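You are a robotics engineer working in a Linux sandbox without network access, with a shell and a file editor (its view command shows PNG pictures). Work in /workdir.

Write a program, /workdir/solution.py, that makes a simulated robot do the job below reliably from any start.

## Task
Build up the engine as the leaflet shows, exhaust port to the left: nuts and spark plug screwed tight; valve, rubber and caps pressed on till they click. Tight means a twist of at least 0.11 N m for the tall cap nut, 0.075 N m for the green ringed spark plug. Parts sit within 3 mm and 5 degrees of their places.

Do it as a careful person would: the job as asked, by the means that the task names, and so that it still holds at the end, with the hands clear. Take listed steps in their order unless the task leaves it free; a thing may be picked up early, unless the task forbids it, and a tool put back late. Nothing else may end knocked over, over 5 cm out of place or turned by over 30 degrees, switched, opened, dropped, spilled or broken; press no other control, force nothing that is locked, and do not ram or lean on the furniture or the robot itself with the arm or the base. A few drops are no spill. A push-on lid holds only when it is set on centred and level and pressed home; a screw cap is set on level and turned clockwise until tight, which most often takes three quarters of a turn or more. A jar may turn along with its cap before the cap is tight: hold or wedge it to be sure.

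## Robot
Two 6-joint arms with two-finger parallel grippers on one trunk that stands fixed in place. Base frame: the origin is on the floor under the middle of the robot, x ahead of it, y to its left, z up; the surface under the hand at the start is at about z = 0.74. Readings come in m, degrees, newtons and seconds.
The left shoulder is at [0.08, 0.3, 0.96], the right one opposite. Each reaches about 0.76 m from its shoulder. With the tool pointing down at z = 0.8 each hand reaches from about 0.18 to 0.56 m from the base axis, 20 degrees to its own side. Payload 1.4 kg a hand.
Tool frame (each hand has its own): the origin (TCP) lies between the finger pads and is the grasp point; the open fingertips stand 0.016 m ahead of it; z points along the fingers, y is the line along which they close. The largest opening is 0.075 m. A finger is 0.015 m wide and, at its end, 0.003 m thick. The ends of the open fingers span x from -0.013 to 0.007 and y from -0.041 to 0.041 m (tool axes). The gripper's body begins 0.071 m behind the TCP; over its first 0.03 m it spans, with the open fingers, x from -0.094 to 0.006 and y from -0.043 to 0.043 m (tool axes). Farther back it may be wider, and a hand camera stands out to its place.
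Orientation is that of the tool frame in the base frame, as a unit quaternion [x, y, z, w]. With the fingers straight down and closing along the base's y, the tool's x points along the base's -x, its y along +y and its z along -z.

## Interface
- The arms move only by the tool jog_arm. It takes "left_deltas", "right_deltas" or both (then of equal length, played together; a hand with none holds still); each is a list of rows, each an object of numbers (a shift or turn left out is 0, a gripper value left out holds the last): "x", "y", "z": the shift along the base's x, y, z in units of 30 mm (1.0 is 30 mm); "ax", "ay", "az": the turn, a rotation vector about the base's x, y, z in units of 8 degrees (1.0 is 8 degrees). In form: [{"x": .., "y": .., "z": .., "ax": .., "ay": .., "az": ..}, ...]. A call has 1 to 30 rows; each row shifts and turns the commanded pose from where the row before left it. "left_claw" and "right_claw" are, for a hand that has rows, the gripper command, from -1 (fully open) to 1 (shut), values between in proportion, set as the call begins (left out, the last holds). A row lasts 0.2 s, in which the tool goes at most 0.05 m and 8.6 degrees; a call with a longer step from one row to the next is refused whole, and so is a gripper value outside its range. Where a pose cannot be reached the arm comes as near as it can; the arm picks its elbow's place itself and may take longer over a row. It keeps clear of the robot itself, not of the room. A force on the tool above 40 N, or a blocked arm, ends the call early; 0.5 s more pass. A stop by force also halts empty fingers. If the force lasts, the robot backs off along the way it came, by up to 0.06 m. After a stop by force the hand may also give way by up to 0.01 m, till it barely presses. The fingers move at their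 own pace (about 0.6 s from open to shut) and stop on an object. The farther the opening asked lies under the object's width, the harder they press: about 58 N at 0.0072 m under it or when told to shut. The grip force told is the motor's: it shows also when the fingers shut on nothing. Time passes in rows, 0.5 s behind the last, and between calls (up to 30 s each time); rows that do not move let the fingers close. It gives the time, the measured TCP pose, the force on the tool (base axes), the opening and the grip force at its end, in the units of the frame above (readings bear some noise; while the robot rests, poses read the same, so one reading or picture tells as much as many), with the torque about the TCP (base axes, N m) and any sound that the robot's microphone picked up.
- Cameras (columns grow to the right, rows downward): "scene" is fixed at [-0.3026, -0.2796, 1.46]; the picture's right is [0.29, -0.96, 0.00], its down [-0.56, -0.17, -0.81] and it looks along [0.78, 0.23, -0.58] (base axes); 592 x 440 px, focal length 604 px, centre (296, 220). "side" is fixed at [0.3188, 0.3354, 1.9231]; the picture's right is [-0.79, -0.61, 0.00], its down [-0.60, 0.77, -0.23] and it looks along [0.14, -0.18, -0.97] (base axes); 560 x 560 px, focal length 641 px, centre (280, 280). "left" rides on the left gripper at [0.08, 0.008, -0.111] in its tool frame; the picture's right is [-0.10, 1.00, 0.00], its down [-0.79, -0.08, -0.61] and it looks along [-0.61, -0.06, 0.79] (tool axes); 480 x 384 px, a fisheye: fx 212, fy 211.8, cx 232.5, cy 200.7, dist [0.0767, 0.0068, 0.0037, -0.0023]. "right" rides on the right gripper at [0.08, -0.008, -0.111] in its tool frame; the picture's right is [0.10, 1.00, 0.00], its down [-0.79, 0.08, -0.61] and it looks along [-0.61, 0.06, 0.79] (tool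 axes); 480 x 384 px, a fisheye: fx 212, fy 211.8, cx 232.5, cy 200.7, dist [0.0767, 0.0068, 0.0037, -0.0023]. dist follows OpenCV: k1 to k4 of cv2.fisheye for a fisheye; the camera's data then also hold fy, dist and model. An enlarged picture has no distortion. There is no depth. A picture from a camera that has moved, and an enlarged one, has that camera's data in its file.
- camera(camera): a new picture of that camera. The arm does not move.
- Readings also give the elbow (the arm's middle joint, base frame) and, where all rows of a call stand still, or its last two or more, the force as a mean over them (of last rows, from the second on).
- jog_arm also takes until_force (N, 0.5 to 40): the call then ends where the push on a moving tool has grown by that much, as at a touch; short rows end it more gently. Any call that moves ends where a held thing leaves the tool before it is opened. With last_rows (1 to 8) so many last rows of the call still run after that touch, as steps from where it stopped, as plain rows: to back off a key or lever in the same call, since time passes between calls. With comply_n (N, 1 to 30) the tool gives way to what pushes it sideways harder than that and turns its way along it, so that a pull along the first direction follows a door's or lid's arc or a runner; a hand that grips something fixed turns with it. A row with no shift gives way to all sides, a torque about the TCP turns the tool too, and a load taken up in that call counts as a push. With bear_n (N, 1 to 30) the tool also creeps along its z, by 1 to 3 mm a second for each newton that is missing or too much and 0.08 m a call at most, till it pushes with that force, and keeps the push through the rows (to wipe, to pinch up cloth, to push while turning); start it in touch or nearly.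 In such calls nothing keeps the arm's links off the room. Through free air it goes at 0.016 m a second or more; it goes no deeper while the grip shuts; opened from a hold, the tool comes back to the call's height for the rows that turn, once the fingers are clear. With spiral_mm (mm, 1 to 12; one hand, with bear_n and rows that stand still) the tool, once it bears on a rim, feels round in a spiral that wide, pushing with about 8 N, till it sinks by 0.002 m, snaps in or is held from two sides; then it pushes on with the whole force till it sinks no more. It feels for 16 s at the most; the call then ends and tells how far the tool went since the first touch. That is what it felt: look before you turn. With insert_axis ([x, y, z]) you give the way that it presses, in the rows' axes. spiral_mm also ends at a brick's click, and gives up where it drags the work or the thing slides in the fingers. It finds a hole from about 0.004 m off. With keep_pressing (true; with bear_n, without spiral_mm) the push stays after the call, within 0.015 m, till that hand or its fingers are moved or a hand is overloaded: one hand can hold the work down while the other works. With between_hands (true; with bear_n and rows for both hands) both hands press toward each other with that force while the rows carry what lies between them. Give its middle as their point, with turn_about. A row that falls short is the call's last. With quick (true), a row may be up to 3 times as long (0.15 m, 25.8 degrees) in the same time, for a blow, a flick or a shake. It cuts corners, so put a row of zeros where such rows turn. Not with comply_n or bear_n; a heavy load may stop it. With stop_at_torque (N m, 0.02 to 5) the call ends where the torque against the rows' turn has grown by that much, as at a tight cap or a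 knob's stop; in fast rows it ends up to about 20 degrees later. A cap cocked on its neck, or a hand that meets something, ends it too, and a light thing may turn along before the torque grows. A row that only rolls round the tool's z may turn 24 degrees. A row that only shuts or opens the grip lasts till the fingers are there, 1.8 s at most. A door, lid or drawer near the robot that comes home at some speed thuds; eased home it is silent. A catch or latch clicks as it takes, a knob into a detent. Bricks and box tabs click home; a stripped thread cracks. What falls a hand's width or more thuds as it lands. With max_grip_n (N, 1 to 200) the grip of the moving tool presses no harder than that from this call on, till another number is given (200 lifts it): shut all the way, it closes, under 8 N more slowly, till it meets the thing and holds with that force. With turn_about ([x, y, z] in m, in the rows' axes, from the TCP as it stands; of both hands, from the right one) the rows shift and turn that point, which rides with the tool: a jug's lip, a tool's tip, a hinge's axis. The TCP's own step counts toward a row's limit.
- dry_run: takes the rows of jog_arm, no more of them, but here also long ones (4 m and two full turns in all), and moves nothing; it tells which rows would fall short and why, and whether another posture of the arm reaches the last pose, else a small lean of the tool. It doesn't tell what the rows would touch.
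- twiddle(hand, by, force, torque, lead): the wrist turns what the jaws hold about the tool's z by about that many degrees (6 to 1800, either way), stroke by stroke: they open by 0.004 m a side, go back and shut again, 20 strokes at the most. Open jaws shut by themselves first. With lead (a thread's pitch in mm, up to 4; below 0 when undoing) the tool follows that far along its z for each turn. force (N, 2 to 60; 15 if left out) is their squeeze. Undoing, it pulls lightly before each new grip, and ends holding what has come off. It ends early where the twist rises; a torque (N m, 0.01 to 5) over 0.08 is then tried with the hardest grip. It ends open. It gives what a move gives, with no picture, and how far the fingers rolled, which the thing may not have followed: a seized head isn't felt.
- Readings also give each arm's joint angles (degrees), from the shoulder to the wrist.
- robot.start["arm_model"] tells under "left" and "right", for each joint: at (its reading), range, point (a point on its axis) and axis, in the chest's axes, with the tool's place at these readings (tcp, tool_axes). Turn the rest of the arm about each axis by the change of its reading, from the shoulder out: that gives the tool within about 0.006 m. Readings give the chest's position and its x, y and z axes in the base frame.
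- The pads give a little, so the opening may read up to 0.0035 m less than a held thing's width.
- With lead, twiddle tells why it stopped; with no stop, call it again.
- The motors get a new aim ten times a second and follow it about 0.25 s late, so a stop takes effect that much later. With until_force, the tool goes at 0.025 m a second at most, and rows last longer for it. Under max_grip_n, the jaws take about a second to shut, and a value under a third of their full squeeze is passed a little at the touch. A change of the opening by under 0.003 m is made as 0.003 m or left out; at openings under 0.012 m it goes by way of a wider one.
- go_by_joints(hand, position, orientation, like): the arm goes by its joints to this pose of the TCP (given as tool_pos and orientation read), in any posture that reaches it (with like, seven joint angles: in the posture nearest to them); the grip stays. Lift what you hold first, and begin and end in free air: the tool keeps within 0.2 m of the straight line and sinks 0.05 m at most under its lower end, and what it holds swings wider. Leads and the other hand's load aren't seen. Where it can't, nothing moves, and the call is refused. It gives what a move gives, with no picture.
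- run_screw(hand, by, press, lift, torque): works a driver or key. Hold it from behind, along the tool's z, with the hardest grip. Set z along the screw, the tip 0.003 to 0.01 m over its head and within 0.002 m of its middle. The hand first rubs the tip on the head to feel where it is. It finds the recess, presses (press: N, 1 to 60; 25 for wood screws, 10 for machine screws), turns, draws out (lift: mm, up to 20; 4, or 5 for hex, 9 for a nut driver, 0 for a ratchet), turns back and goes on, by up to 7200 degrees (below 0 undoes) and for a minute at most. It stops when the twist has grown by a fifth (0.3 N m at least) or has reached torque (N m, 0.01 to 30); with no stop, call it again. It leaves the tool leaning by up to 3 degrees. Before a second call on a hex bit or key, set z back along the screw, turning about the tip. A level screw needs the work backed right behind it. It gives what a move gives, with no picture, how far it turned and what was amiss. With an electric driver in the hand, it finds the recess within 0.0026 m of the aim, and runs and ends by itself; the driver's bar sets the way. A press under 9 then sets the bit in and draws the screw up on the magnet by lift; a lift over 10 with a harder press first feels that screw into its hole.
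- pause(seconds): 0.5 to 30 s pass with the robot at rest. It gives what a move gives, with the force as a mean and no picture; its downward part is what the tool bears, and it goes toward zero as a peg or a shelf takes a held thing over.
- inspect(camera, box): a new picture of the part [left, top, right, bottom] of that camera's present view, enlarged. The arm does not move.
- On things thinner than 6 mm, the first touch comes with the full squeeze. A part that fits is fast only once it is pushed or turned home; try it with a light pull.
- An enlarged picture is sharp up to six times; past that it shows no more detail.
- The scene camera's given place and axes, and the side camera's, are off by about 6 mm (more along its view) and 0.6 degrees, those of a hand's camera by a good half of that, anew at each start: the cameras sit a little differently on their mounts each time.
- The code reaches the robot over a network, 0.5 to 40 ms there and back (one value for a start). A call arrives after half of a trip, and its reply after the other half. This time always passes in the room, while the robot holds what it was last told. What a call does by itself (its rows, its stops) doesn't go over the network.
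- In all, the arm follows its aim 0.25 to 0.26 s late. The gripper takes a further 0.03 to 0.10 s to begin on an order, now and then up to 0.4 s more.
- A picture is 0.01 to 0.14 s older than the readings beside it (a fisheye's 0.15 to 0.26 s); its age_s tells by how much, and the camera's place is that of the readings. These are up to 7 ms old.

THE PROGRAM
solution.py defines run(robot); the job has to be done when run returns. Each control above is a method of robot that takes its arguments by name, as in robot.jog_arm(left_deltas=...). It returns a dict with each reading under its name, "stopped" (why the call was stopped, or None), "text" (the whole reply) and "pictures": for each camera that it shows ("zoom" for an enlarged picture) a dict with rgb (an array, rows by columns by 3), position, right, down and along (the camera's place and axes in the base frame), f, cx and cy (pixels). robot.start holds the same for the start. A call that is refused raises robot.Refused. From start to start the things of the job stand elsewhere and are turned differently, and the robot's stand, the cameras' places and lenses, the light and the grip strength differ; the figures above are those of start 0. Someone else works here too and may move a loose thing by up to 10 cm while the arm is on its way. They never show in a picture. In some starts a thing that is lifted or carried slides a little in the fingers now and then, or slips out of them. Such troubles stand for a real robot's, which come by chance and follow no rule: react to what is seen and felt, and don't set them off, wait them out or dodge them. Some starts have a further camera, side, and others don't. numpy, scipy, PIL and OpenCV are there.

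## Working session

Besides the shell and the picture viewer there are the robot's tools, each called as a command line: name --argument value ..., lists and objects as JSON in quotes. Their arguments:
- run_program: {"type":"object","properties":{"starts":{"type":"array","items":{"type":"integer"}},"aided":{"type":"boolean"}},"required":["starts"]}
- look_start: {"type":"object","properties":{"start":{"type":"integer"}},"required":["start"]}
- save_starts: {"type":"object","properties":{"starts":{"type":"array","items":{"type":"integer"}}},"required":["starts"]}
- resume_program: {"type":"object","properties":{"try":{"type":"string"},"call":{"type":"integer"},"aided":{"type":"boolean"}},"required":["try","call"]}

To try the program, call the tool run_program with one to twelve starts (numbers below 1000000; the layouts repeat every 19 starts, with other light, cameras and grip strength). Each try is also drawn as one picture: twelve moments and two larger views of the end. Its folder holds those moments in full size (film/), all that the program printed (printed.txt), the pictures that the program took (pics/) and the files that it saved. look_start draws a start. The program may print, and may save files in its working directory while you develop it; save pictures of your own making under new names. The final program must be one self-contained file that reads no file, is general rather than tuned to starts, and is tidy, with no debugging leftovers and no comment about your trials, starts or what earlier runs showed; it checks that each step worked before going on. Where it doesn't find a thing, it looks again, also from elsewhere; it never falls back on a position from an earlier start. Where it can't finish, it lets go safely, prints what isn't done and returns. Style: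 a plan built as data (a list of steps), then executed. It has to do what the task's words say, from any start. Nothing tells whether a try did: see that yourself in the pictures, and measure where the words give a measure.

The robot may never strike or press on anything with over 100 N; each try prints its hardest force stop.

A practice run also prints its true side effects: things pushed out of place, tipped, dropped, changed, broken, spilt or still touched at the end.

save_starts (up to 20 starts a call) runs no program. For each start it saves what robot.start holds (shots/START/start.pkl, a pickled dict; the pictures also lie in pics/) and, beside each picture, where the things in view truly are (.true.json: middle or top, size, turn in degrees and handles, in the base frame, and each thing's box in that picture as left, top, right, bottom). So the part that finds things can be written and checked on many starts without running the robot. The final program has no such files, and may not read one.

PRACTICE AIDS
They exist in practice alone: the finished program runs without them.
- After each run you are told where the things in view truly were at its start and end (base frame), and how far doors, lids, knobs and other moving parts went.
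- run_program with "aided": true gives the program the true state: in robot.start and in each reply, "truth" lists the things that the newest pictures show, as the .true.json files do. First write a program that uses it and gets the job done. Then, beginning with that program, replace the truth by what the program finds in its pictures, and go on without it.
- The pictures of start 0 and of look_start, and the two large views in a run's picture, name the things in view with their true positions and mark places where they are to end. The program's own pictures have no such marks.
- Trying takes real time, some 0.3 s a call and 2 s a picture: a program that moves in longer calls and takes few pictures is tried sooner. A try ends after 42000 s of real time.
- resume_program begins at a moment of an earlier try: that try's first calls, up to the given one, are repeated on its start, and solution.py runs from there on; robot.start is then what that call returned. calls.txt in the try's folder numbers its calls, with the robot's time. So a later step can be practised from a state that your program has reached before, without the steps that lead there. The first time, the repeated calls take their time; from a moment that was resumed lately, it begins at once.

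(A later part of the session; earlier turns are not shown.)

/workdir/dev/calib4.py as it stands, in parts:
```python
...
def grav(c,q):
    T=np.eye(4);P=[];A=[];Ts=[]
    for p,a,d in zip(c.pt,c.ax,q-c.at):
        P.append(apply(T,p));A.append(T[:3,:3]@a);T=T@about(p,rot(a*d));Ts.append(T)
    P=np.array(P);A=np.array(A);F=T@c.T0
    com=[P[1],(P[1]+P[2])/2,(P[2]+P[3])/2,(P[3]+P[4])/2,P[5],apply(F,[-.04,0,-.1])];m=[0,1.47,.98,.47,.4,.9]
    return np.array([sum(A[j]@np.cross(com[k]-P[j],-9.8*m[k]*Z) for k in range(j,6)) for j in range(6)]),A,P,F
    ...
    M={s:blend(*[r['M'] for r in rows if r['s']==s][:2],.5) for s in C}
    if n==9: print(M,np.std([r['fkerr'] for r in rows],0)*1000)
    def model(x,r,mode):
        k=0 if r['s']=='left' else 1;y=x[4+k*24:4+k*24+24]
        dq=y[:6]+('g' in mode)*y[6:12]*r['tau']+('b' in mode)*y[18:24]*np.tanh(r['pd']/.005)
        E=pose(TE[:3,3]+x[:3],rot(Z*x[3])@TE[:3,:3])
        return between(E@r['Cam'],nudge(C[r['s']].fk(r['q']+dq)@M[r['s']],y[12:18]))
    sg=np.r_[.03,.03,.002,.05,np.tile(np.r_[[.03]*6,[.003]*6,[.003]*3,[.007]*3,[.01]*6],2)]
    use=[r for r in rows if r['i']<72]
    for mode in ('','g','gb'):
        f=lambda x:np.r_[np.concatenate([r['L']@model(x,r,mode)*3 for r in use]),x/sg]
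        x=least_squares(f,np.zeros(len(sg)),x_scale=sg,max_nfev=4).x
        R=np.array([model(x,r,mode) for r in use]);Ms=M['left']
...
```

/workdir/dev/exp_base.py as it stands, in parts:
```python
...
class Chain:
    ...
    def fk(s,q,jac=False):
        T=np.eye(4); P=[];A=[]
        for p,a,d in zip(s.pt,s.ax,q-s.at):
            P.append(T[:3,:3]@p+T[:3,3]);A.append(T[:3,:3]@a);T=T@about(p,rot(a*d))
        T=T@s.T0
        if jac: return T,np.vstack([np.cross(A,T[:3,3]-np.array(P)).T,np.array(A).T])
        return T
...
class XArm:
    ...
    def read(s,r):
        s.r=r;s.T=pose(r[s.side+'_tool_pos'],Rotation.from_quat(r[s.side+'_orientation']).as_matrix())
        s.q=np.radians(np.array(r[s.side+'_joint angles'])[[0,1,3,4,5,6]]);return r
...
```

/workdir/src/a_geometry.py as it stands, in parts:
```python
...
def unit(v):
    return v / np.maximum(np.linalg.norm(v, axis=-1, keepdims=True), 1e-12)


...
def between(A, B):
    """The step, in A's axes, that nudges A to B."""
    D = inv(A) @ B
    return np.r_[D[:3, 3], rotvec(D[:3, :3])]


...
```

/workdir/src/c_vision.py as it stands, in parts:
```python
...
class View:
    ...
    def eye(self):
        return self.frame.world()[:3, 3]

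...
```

```bash
cd /workdir/dev; python3 - <<'E'
s=open('calib4.py').read()
s=s[:s.index("    def model(")]
s+='''    if n==9:
        c=C['right']
        for j in range(6):
            R=[r for r in rows if r['i']>=72+22*j and r['i']<72+22*j+22]
            r0=R[0];F0,J=c.fk(r0['q'],True);out=[]
            for r in R:
                Mx=M['right'];d=between(r0['Cam'],r['Cam'])-between(c.fk(r0['q'])@Mx,c.fk(r['q'])@Mx)
                a=between(F0@Mx,c.fk(r0['q']+np.eye(6)[j]*1e-4)@Mx)*1e4;W=r['L']
                t=(W@a)@(W@d)/((W@a)@(W@a));out.append(((r['q'][j]-r0['q'][j])*57.3,t*57.3,*((d-a*t)*[1e3,1e3,1e3,57.3,57.3,57.3])))
            out=np.array(out);print(j,' '.join('%5.2f'%v for v in out[:,0]));print(' ',' '.join('%5.2f'%v for v in out[:,1]),out[:,2:].std(0))
'''
open('calib5.py','w').write(s)
E
python3 calib5.py | tail -12
```

```text
0  0.00  1.33  2.02  2.01  1.72  1.56  0.81  0.42 -0.08 -0.66 -1.06 -1.57 -2.16 -1.96 -1.76 -1.08 -0.81 -0.27  0.31  1.02  1.07  0.04
   0.00  0.08  0.02  0.09  0.37  0.50  0.41  0.44  0.52  0.42  0.39  0.49  0.45  0.26  0.07  0.08  0.04  0.02  0.01  0.04  0.03  0.44 [0.12 0.15 0.15 0.05 0.02 0.06]
1  0.00  0.10  1.37  1.37  1.35  1.30  0.88  0.46  0.06 -0.32 -1.15 -1.55 -1.92 -1.92 -1.88 -1.82 -1.71 -1.32 -0.74 -0.36  0.47  0.16
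   0.00 -0.07 -0.02 -0.01  0.01  0.05  0.09  0.03  0.03  0.05  0.08  0.15  0.10  0.09  0.07  0.02 -0.01 -0.02 -0.53 -0.08 -0.06  0.11 [0.16 0.17 0.13 0.03 0.04 0.03]
2  0.00  0.98  1.87  1.87  1.87  1.85  1.86  1.80  0.99  0.88  0.07 -0.19 -0.85 -0.94 -0.94 -0.93 -0.84 -0.80  0.10  0.16  0.60  0.57
   0.00 -0.02 -0.02 -0.00  0.02  0.04  0.03  0.07  0.02  0.11  0.06  0.10  0.10  0.04  0.02  0.00  0.00 -0.01  0.01 -0.03 -0.02  0.05 [0.17 0.16 0.13 0.04 0.05 0.03]
3  0.00  0.21  1.08  1.08  1.05  1.04  0.98  0.98  0.58  0.18 -0.78 -1.10 -1.43 -1.51 -1.51 -1.46 -1.44 -1.42 -1.12 -1.01 -0.22 -0.23
   0.00 -0.06 -0.28 -0.05 -0.01  0.01  0.00 -0.01  0.03  0.04  0.17  0.20  0.05  0.08  0.05  0.01  0.00 -0.04 -0.07 -0.06 -0.07 -0.02 [0.21 0.14 0.14 0.03 0.05 0.03]
4  0.00  0.80  1.89  2.00  1.96  1.89  1.81  1.51  1.06  0.70  0.19 -0.36 -0.70 -0.80 -0.82 -0.62 -0.52 -0.50  0.04  0.52  1.07  0.72
   0.00 -0.01 -0.03  0.12  0.17  0.25  0.39  0.35  0.29  0.62  0.45  0.40  0.54  0.35  0.31  0.19  0.12  0.01  0.11  0.08  0.10  0.29 [0.16 0.16 0.07 0.04 0.02 0.04]
5  0.00  1.01  2.19  2.22  2.09  1.99  1.99  1.14  0.52  0.38 -0.41 -0.41 -1.39 -1.31 -1.32 -1.27 -0.73 -0.39 -0.00  0.43  0.99  0.82
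   0.00 -0.16 -0.24 -0.12  0.09  0.05  0.01  0.08  0.04  0.14  0.23  0.21  0.17 -0.02  0.31 -0.08  0.01  0.06 -0.05 -0.06 -0.04  0.21 [0.39 0.13 0.09 0.04 0.05 0.06]
```

```bash
cd /workdir/dev; python3 - <<'E'
s=open('calib4.py').read()
s=s[:s.index("    def model(")].replace("    if n==9: print(M","    if n==0: print(M")
s+='''    if n==28: continue
    use=[r for r in rows if r['i']<72]
    def design(r,mode):
        c=C[r['s']];q=r['q'];Mx=M[r['s']];F,J=c.fk(q,True);Cn=F@Mx;R=Cn[:3,:3]
        def tw(w,p,v=np.zeros(3)): return np.r_[R.T@(np.cross(w,Cn[:3,3]-p)+v),R.T@w]
        tau,A,P,_=grav(c,q);Jc=np.array([tw(A[j],P[j]) for j in range(6)]).T
        cols=[(Jc,.03,'off'),(np.eye(6),.005,'mnt'),(Jc*tau,.003,'comp'),(Jc*np.tanh(r['pd']/.005)*[1,0,0,0,1,1],.005,'bl'),(Jc*r['pd'],.1,'pd')]
        if 'G' in mode: cols.append((Jc*np.tanh(tau/.3)*[0,0,0,1,1,1],.005,'blg'))
        if 's' in mode: cols.append((Jc*(q-c.at),.02,'scale'))
        for k in range(1,10):
            if str(k) in mode: cols+=[(Jc*np.sin(k*q),.01,'sin%d'%k),(Jc*np.cos(k*q),.01,'cos%d'%k)]
        if 't' in mode: cols.append((np.array([tw(w,P[j]) for j in range(6) for w in (unit(np.cross(A[j],A[(j+1)%6]+A[j-1]*.3+(P[min(j+1,5)]-P[max(j-1,0)]))),unit(np.cross(A[j],np.cross(A[j],A[(j+1)%6]+A[j-1]*.3+(P[min(j+1,5)]-P[max(j-1,0)])))))]).T,.005,'tilt'))
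        if 'l' in mode: cols.append((np.array([tw(np.zeros(3),P[0],unit(P[j+1]-P[j])) for j in range(5)]).T,.002,'len'))
        if 'B' in mode: cols.append((np.array([tw(np.zeros(3),P[0],v) for v in np.eye(3)]+[tw(v,P[0]) for v in (X,Y)]).T,.005,'base'))
        eng=-np.array([tw(np.zeros(3),P[0],v) for v in np.eye(3)]+[tw(Z,TE[:3,3])]).T
        return eng,cols,between(Cn,TE@r['Cam'])
    for mode in ('','G','s','1','2','3','4','12','t','l','B','tlB','1tlB','sGtlB'):
        AA=[];bb=[];raw=[]
        for r in use:
            eng,cols,e=design(r,mode);Kc=np.hstack([c[0] for c in cols]);k=r['s']=='right'
            Ai=np.hstack([eng,Kc*(1-k),Kc*k]);raw.append((Ai,e));AA.append(r['L']@Ai*4);bb.append(r['L']@e*4)
        sg=np.r_[.03,.03,.002,.05,np.tile(np.concatenate([[c[1]]*c[0].shape[1] for c in cols]),2)]
        x=np.linalg.lstsq(np.vstack(AA+[np.diag(1/sg)]),np.r_[np.concatenate(bb),0*sg],rcond=None)[0]
        R=np.array([e-Ai@x for Ai,e in raw]);print(n,mode,len(x),R.std(0)*[1e3,1e3,1e3,57.3,57.3,57.3])
        if mode in sys.argv[1:]:
            o=4
            for side in 'lr':
                for c in cols: print('    ',side,c[2],x[o:o+c[0].shape[1]]*57.3);o+=c[0].shape[1]
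'''
open('calib6.py','w').write(s)
E
python3 calib6.py
```

```text
9  64 [1.58 2.14 1.27 0.4  0.2  0.31]
9 G 76 [1.61 2.16 1.29 0.4  0.2  0.3 ]
9 s 76 [1.73 2.11 1.36 0.4  0.23 0.28]
9 1 88 [1.64 2.18 1.38 0.41 0.21 0.29]
9 2 88 [1.63 2.22 1.44 0.41 0.21 0.29]
9 3 88 [1.62 2.16 1.4  0.4  0.21 0.29]
9 4 88 [1.58 2.1  1.3  0.39 0.2  0.28]
9 12 112 [1.6  2.14 1.37 0.4  0.21 0.28]
9 t 88 [1.05 1.33 0.91 0.23 0.15 0.25]
9 l 74 [1.47 2.15 1.32 0.4  0.18 0.29]
9 B 74 [0.43 0.41 0.4  0.08 0.08 0.06]
9 tlB 108 [0.44 0.4  0.44 0.08 0.08 0.07]
9 1tlB 132 [0.44 0.43 0.42 0.08 0.08 0.08]
9 sGtlB 132 [0.47 0.38 0.41 0.07 0.08 0.07]
27  64 [1.5  2.13 1.41 0.41 0.21 0.32]
27 G 76 [1.41 2.12 1.4  0.41 0.19 0.31]
27 s 76 [1.48 2.11 1.48 0.41 0.18 0.28]
27 1 88 [1.39 2.23 1.51 0.43 0.16 0.28]
27 2 88 [1.39 2.34 1.52 0.45 0.16 0.28]
27 3 88 [1.42 2.29 1.47 0.44 0.17 0.27]
27 4 88 [1.47 2.27 1.45 0.43 0.19 0.26]
27 12 112 [1.43 2.23 1.45 0.42 0.17 0.27]
27 t 88 [1.17 1.36 1.08 0.26 0.18 0.26]
27 l 74 [1.43 2.3  1.56 0.44 0.17 0.3 ]
27 B 74 [0.55 0.69 0.56 0.12 0.08 0.07]
27 tlB 108 [0.57 0.77 0.65 0.12 0.08 0.09]
27 1tlB 132 [0.57 0.75 0.64 0.13 0.1  0.09]
27 sGtlB 132 [0.61 0.76 0.59 0.12 0.1  0.09]
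```

```bash
cd /workdir/dev; sed -i "s/for mode in ('','G','s','1','2','3','4','12','t','l','B','tlB','1tlB','sGtlB'):/for mode in ('B',):/; s/            o=4/            o=4;print(TE[:3,3],x[:4])/" calib6.py; python3 calib6.py B
```

```text
9 B 74 [0.43 0.41 0.4  0.08 0.08 0.06]
[ 0.48 -0.08  0.74] [ 0.01 -0.01  0.   -0.01]
     l off [ 0.67  0.17  0.16 -1.69  0.04 -1.8 ]
     l mnt [ 0.19 -0.09  0.05  0.19 -0.26 -0.17]
     l comp [-0.    0.03  0.1   0.11  0.53 -0.25]
     l bl [-0.27 -0.   -0.   -0.   -0.07 -0.28]
     l pd [ 9.03 -3.08 -1.25 -1.73 -1.39 15.22]
     l base [-0.09  0.06  0.04  0.04 -1.04]
     r off [-0.63  0.64  0.36  0.35 -0.53  1.85]
     r mnt [-0.11 -0.05 -0.03  0.04 -0.28 -0.14]
     r comp [-0.    0.04  0.08  0.19  0.46  0.89]
     r bl [-0.38  0.    0.    0.   -0.15  0.06]
     r pd [ 21.    -3.78  -2.04  -2.09   2.18 -12.11]
     r base [ 0.07 -0.04 -0.04  0.12 -1.52]
27 B 74 [0.55 0.69 0.56 0.12 0.08 0.07]
[ 0.5  -0.08  0.74] [-0.   -0.01  0.    0.  ]
     l off [-1.73  0.45 -2.6   0.78 -3.2   1.55]
     l mnt [-0.02 -0.16 -0.28 -0.14  0.16  0.07]
     l comp [ 0.    0.03  0.28 -0.1   0.5   1.48]
     l bl [-0.15  0.    0.   -0.    0.21 -0.24]
     l pd [ -7.66  -3.76  -2.59  -1.94 -15.61   9.18]
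     l base [ 0.12  0.06 -0.21  0.07 -0.89]
     r off [ 0.98  0.43  1.22 -3.93  1.27 -2.14]
     r mnt [0.1  0.02 0.15 0.03 0.16 0.04]
     r comp [ 0.    0.04 -0.05  0.4   0.65  3.49]
     r bl [-0.32  0.    0.   -0.   -0.18 -0.11]
     r pd [14.74 -2.66 -1.86 -1.76  5.13  2.27]
     r base [-0.12 -0.05  0.16 -0.11 -1.45]
```

```bash
cd /workdir; ls -la . src dev; wc -l src/*.py dev/*.py
```

```text
.:
total 64
drwxr-xr-x  8 agent agent  4096 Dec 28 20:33 .
drwxr-xr-x 22 root  root   4096 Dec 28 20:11 ..
drwxr-xr-x  2 agent agent  4096 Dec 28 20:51 dev
drwxr-xr-x  2 agent agent  4096 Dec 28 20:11 pics
drwxr-xr-x 18 agent agent  4096 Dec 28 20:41 runs
drwxr-xr-x 40 agent agent  4096 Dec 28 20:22 shots
-rw-r--r--  1 agent agent 27674 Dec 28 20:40 solution.py
drwxr-xr-x  2 agent agent  4096 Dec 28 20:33 src
drwxr-xr-x  3 agent agent  4096 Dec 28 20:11 start0

dev:
total 704
drwxr-xr-x 2 agent agent   4096 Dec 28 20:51 .
drwxr-xr-x 8 agent agent   4096 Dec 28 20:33 ..
-rw-r--r-- 1 agent agent    228 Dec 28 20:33 build.py
-rw-r--r-- 1 agent agent 100001 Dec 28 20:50 cal27.pkl
-rw-r--r-- 1 agent agent 266469 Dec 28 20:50 cal28.pkl
-rw-r--r-- 1 agent agent 266478 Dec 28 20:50 cal9.pkl
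-rw-r--r-- 1 agent agent   1656 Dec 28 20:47 calib1.py
-rw-r--r-- 1 agent agent    882 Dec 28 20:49 calib2.py
-rw-r--r-- 1 agent agent    856 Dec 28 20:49 calib3.py
-rw-r--r-- 1 agent agent   2516 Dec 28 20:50 calib4.py
-rw-r--r-- 1 agent agent   2051 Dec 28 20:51 calib5.py
-rw-r--r-- 1 agent agent   3566 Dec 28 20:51 calib6.py
-rw-r--r-- 1 agent agent   2126 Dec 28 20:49 engdef.py
-rw-r--r-- 1 agent agent   2146 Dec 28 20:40 exp1.py
-rw-r--r-- 1 agent agent    992 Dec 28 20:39 exp2.py
-rw-r--r-- 1 agent agent   3564 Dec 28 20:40 exp_base.py
-rw-r--r-- 1 agent agent   1644 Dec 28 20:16 kin0.py
-rw-r--r-- 1 agent agent   3210 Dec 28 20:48 lib.py
-rw-r--r-- 1 agent agent    736 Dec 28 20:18 mont.py
-rw-r--r-- 1 agent agent    832 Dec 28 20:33 t1.py
-rw-r--r-- 1 agent agent    728 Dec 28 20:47 t2.py
-rw-r--r-- 1 agent agent   1885 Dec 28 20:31 tri.py

src:
total 36
drwxr-xr-x 2 agent agent  4096 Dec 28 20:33 .
drwxr-xr-x 8 agent agent  4096 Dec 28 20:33 ..
-rw-r--r-- 1 agent agent  9412 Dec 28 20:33 a_geometry.py
-rw-r--r-- 1 agent agent  2004 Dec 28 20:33 b_shapes.py
-rw-r--r-- 1 agent agent 11510 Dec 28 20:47 c_vision.py
  262 src/a_geometry.py
   35 src/b_shapes.py
  236 src/c_vision.py
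    6 dev/build.py
   31 dev/calib1.py
   14 dev/calib2.py
   16 dev/calib3.py
   40 dev/calib4.py
   34 dev/calib5.py
   52 dev/calib6.py
   32 dev/engdef.py
   39 dev/exp1.py
   15 dev/exp2.py
   64 dev/exp_base.py
   34 dev/kin0.py
   59 dev/lib.py
   13 dev/mont.py
   14 dev/t1.py
   12 dev/t2.py
   26 dev/tri.py
 1034 total
```

```bash
cd /workdir; cat src/a_geometry.py src/b_shapes.py
```

```text
import itertools
import math

import cv2
import numpy as np
from scipy.spatial import ConvexHull
from scipy.spatial.transform import Rotation

cv2.setNumThreads(1)

MM = 1e-3
DEG = math.pi / 180
TABLE = 0.74
X, Y, Z = np.eye(3)


class Trouble(Exception):
    """A step did not come out as it should."""


# ---------------------------------------------------------------- geometry

def unit(v):
    return v / np.maximum(np.linalg.norm(v, axis=-1, keepdims=True), 1e-12)


def norm(v):
    return float(np.linalg.norm(v))


def wrap(angle, period=2 * math.pi):
    return (angle + period / 2) % period - period / 2


def rot(vector):
    return cv2.Rodrigues(np.asarray(vector, float))[0]


def rotvec(matrix):
    return Rotation.from_matrix(matrix).as_rotvec()


def pose(position=(0, 0, 0), matrix=None):
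    T = np.eye(4)
    T[:3, 3] = position
    if matrix is not None:
        T[:3, :3] = matrix
    return T


def turn(axis, angle):
    return pose(matrix=rot(np.asarray(axis, float) * angle))


def inv(T):
    return pose(-T[:3, :3].T @ T[:3, 3], T[:3, :3].T)


def apply(T, points):
    return np.asarray(points, float) @ T[:3, :3].T + T[:3, 3]


def shifted(T, by):
    return pose(T[:3, 3] + by, T[:3, :3])


def about(point, matrix):
    """The motion that turns everything round a point."""
    return pose(point - matrix @ point, matrix)


def nudge(T, step):
    """T moved by a shift and a turn given in its own axes."""
    return T @ pose(step[:3], rot(step[3:]))


def between(A, B):
    """The step, in A's axes, that nudges A to B."""
    D = inv(A) @ B
    return np.r_[D[:3, 3], rotvec(D[:3, :3])]


def gap(A, B):
    """The shift and the turn from A to B, in base axes."""
    return np.r_[B[:3, 3] - A[:3, 3], rotvec(B[:3, :3] @ A[:3, :3].T)]


def blend(A, B, share):
    step = gap(A, B) * share
    return pose(A[:3, 3] + step[:3], rot(step[3:]) @ A[:3, :3])


def swing(a, b):
    """The least turn that takes direction a to direction b."""
    axis = np.cross(a, b)
    return rot(unit(axis) * math.atan2(norm(axis), float(np.dot(a, b))))


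def angle(a, b):
    return math.atan2(norm(np.cross(a, b)), float(np.dot(a, b)))


def heading(v):
    return math.atan2(v[1], v[0])


def compass(yaw):
    return np.array([math.cos(yaw), math.sin(yaw), 0.0])


def polygon(radius, corners, phase=0.0):
    a = phase + np.arange(corners) * 2 * math.pi / corners
    return radius * np.c_[np.cos(a), np.sin(a)]


def rounded(width, depth, radius, steps=4):
    """The outline of a rectangle with round corners."""
    points = []
    for k, (sx, sy) in enumerate([(1, 1), (-1, 1), (-1, -1), (1, -1)]):
        a = (k + np.linspace(0, 1, steps + 1 if radius else 1)) * math.pi / 2
        points.append(np.c_[sx * (width / 2 - radius) + radius * np.cos(a),
                            sy * (depth / 2 - radius) + radius * np.sin(a)])
    return np.vstack(points)


def level(outline, z):
    return np.c_[outline, np.full(len(outline), float(z))]


def at(x=0.0, y=0.0, z=0.0, axis=Z):
    """A place in a shape (mm), with its z along the given axis."""
    return pose((x, y, z), swing(Z, np.asarray(axis, float)))


HERE = at()


class Shape:
    """A rigid thing, drawn in mm: its sharp edges, its round flanks and convex solids with colours."""

    def __init__(self, spacing):
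        self.spacing = spacing
        self.edge_list, self.flank_list, self.hulls, self.colours = [], [], [], []

    def count(self, length, least=1):
        return max(least, round(length / self.spacing))

    def line(self, a, b, place=HERE):
        a, b = apply(place, [a, b])
        n = self.count(norm(b - a))
        share = (np.arange(n)[:, None] + 0.5) / n
        self.edge_list.append(np.c_[(a + share * (b - a)) * MM, np.tile(unit(b - a), (n, 1))])

    def loop(self, outline, z, place=HERE):
        points = level(outline, z)
        for a, b in zip(points, np.roll(points, -1, 0)):
            self.line(a, b, place)

    def ring(self, radius, z, place=HERE):
        circle = polygon(1.0, self.count(2 * math.pi * radius, 12), 0.1)
        along = level(circle @ [[0, 1], [-1, 0]], 0) @ place[:3, :3].T
        self.edge_list.append(np.c_[apply(place, level(circle * radius, z)) * MM, along])

    def flank(self, low, high, place=HERE):
        """The outline of a cone between two (radius, z) pairs; it depends on the viewpoint."""
        n = self.count(abs(high[1] - low[1]))
        share = (np.arange(n) + 0.5) / n
        radius, z = (low[k] + share * (high[k] - low[k]) for k in (0, 1))
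        slope = (high[0] - low[0]) / (high[1] - low[1])
        self.flank_list.append(np.c_[apply(place, np.outer(z, Z)) * MM, np.tile(place[:3, 2], (n, 1)),
                                     radius * MM, np.full(n, slope)])

    def solid(self, points, colour, place=HERE):
        self.hulls.append(apply(place, points) * MM)
        self.colours.append(colour)

    def box(self, low, high, colour, place=HERE):
        self.solid(list(itertools.product(*zip(low, high))), colour, place)

    def lathe(self, profile, colour, place=HERE, rings=None):
        """A convex turned piece through (radius, z) pairs."""
        for k, (radius, z) in enumerate(profile):
            if rings is None or k in rings:
                self.ring(radius, z, place)
        for low, high in zip(profile, profile[1:]):
            if abs(high[1] - low[1]) > 1.5:
                self.flank(low, high, place)
        self.solid(np.vstack([level(polygon(r, 16), z) for r, z in profile]), colour, place)

    def prism(self, outline, low, high, colour, place=HERE, loops=(0, 1), uprights=True):
        for k in loops:
            self.loop(outline, (low, high)[k], place)
        if uprights:
            for x, y in outline:
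                self.line((x, y, low), (x, y, high), place)
        self.solid(np.vstack([level(outline, low), level(outline, high)]), colour, place)

    def slab(self, width, depth, radius, low, high, colour, place=HERE, loops=(0, 1)):
        """A block with round upright corners."""
        self.prism(rounded(width, depth, radius), low, high, colour, place, loops, uprights=False)
        if high - low > 4:
            for x, y in rounded(width - 2 * radius, depth - 2 * radius, 0):
                self.flank((radius, low), (radius, high), place @ at(x, y))

    def finish(self):
        self.edges = np.vstack(self.edge_list + [np.zeros((0, 6))])
        self.flanks = np.vstack(self.flank_list + [np.zeros((0, 8))])
        faces = []
        for points in self.hulls:
            planes = ConvexHull(points).equations
            faces.append(planes[np.unique(planes.round(4) + 0.0, axis=0, return_index=True)[1]])
        self.planes = np.vstack(faces).astype(np.float32)
        self.first = np.cumsum([0] + [len(f) for f in faces[:-1]])
        self.corners = np.vstack(self.hulls)
        self.middle = (self.corners.min(0) + self.corners.max(0)) / 2
        self.radius = float(np.linalg.norm(self.corners - self.middle, axis=1).max())
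        return self

    def outline(self, eye):
        """Points and directions of all edges that may show from the eye, and which of them exist."""
        centre, axis = self.flanks[:, :3], self.flanks[:, 3:6]
        radius, slope = self.flanks[:, 6:7], self.flanks[:, 7:8]
        up = np.sum((eye - centre) * axis, 1, keepdims=True)
        out = eye - centre - up * axis
        far = np.linalg.norm(out, axis=1, keepdims=True) + 1e-9
        cosine = (radius + slope * up) / far
        exists = np.abs(cosine[:, 0]) < 0.97
        sine = np.sqrt(1 - np.minimum(cosine ** 2, 1))
        radial = [cosine * out / far + sign * sine * np.cross(axis, out / far) for sign in (1, -1)]
        points = np.vstack([self.edges[:, :3]] + [centre + radius * r for r in radial])
        along = np.vstack([self.edges[:, 3:]] + [unit(axis + slope * r) for r in radial])
        return points, along, np.r_[np.ones(len(self.edges), bool), exists, exists]

    def entry(self, eye, points, grow):
        """For each ray from the eye to a point and each solid: the share of the way at which it enters."""
        start = self.planes[:, :3] @ eye.astype(np.float32) + self.planes[:, 3] - np.float32(grow)
        rate = self.planes[:, :3] @ (points - eye).T.astype(np.float32)
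        rate[np.abs(rate) < 1e-9] = 1e-9
        share = -start[:, None] / rate
        enter = np.maximum.reduceat(np.where(rate < 0, share, np.float32(0)), self.first)
        leave = np.minimum.reduceat(np.where(rate > 0, share, np.float32(1e9)), self.first)
        return np.where(enter < leave, enter, np.inf)

    def hides(self, eye, points, grow):
        way = points - eye
        share = np.clip(way @ (self.middle - eye) / np.sum(way * way, 1), 0, 1)
        near = np.linalg.norm(eye + share[:, None] * way - self.middle, axis=1) < self.radius + 2 * max(grow, 0)
        hidden = np.zeros(len(points), bool)
        if near.any():
            hidden[near] = self.entry(eye, points[near], grow).min(0) < 1
        return hidden

    def distance(self, points):
        """About how far each point is outside the shape."""
        far = np.linalg.norm(points - self.middle, axis=1) - self.radius
        near = far < 0.04
        if near.any():
            heights = self.planes[:, :3] @ points[near].T.astype(np.float32) + self.planes[:, 3:]
            far[near] = np.maximum.reduceat(heights, self.first).min(0)
        return far


# ---------------------------------------------------------------- the things (mm)

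def engine_shape(p=None):
    g = dict(px0=-80, px1=190, py=75, pz=6, bx0=-70, bx1=180, by=65, br=5.2, bz=10.5, deck=95, dw=86, dr=12, dlow=86,
             st=29, sr=3.5, top=190, thr=173, cb=5.6, bore=27.5, pr=21.5, pch=1.2, ptop=136,
             kx=86, kw=50, kd=54, kr=6, kz=90, kiw=29, kid=36, klow=70, ox=140, oy=-12, oz=90, orr=13.5, oi=9.5,
             gx=140, gz=46, gr=36, gy=35, fz=46, fr=34, fy0=42, fy1=54, wy=31, wz=72, lx=-56, lz=28, lr=10, ly=19, rx=180)
    g.update(p or {})
    globals()['ENG'] = g
    g = type('G', (), g)
    s = Shape(2.5)
    s.prism(rounded(g.px1 - g.px0, 2 * g.py, 0), 0, g.pz, "red", at((g.px0 + g.px1) / 2))
    for x, y in itertools.product((g.bx0, g.bx1), (-g.by, g.by)):
        s.prism(polygon(g.br, 6), g.pz, g.bz, "grey", at(x, y), loops=(1,), uprights=False)
    s.slab(g.dw, g.dw, g.dr, g.dlow, g.deck, "grey", loops=(1,))
    s.box((-40, -40, 10), (40, 40, g.dlow), "grey")
    s.ring(g.bore, g.deck)
    for x, y in itertools.product((-g.st, g.st), repeat=2):
        s.lathe([(g.sr, g.deck), (g.sr, g.thr)], "black", at(x, y), rings=(1,))
        s.lathe([(g.sr, g.thr), (g.sr, g.top)], "grey", at(x, y), rings=(1,))
        if x * y > 0:
            s.ring(g.cb, g.deck, at(x, y))
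    s.lathe([(g.pr, g.deck + 4), (g.pr, g.ptop - g.pch), (g.pr - g.pch, g.ptop)], "grey", rings=(1, 2))
    s.slab(g.kw, g.kd, g.kr, g.klow, g.kz, "grey", at(g.kx), loops=(1,))
    s.loop(rounded(g.kiw, g.kid, 0), g.kz, at(g.kx))
    s.lathe([(g.orr, 76), (g.orr, g.oz)], "grey", at(g.ox, g.oy), rings=(1,))
    s.ring(g.oi, g.oz, at(g.ox, g.oy))
    s.lathe([(g.gr, -g.gy), (g.gr, g.gy)], "grey", at(g.gx, 0, g.gz, Y))
    s.lathe([(g.fr, g.fy0), (g.fr, g.fy1)], "black", at(0, 0, g.fz, -Y))
    s.box((0, -g.wy, 10), (140, g.wy, g.wz), "grey")
    for x in (g.lx, g.rx):
        s.lathe([(g.lr, -g.ly), (g.lr, g.ly)], "grey", at(x, 0, g.lz, Y), rings=())
    return s.finish()
```

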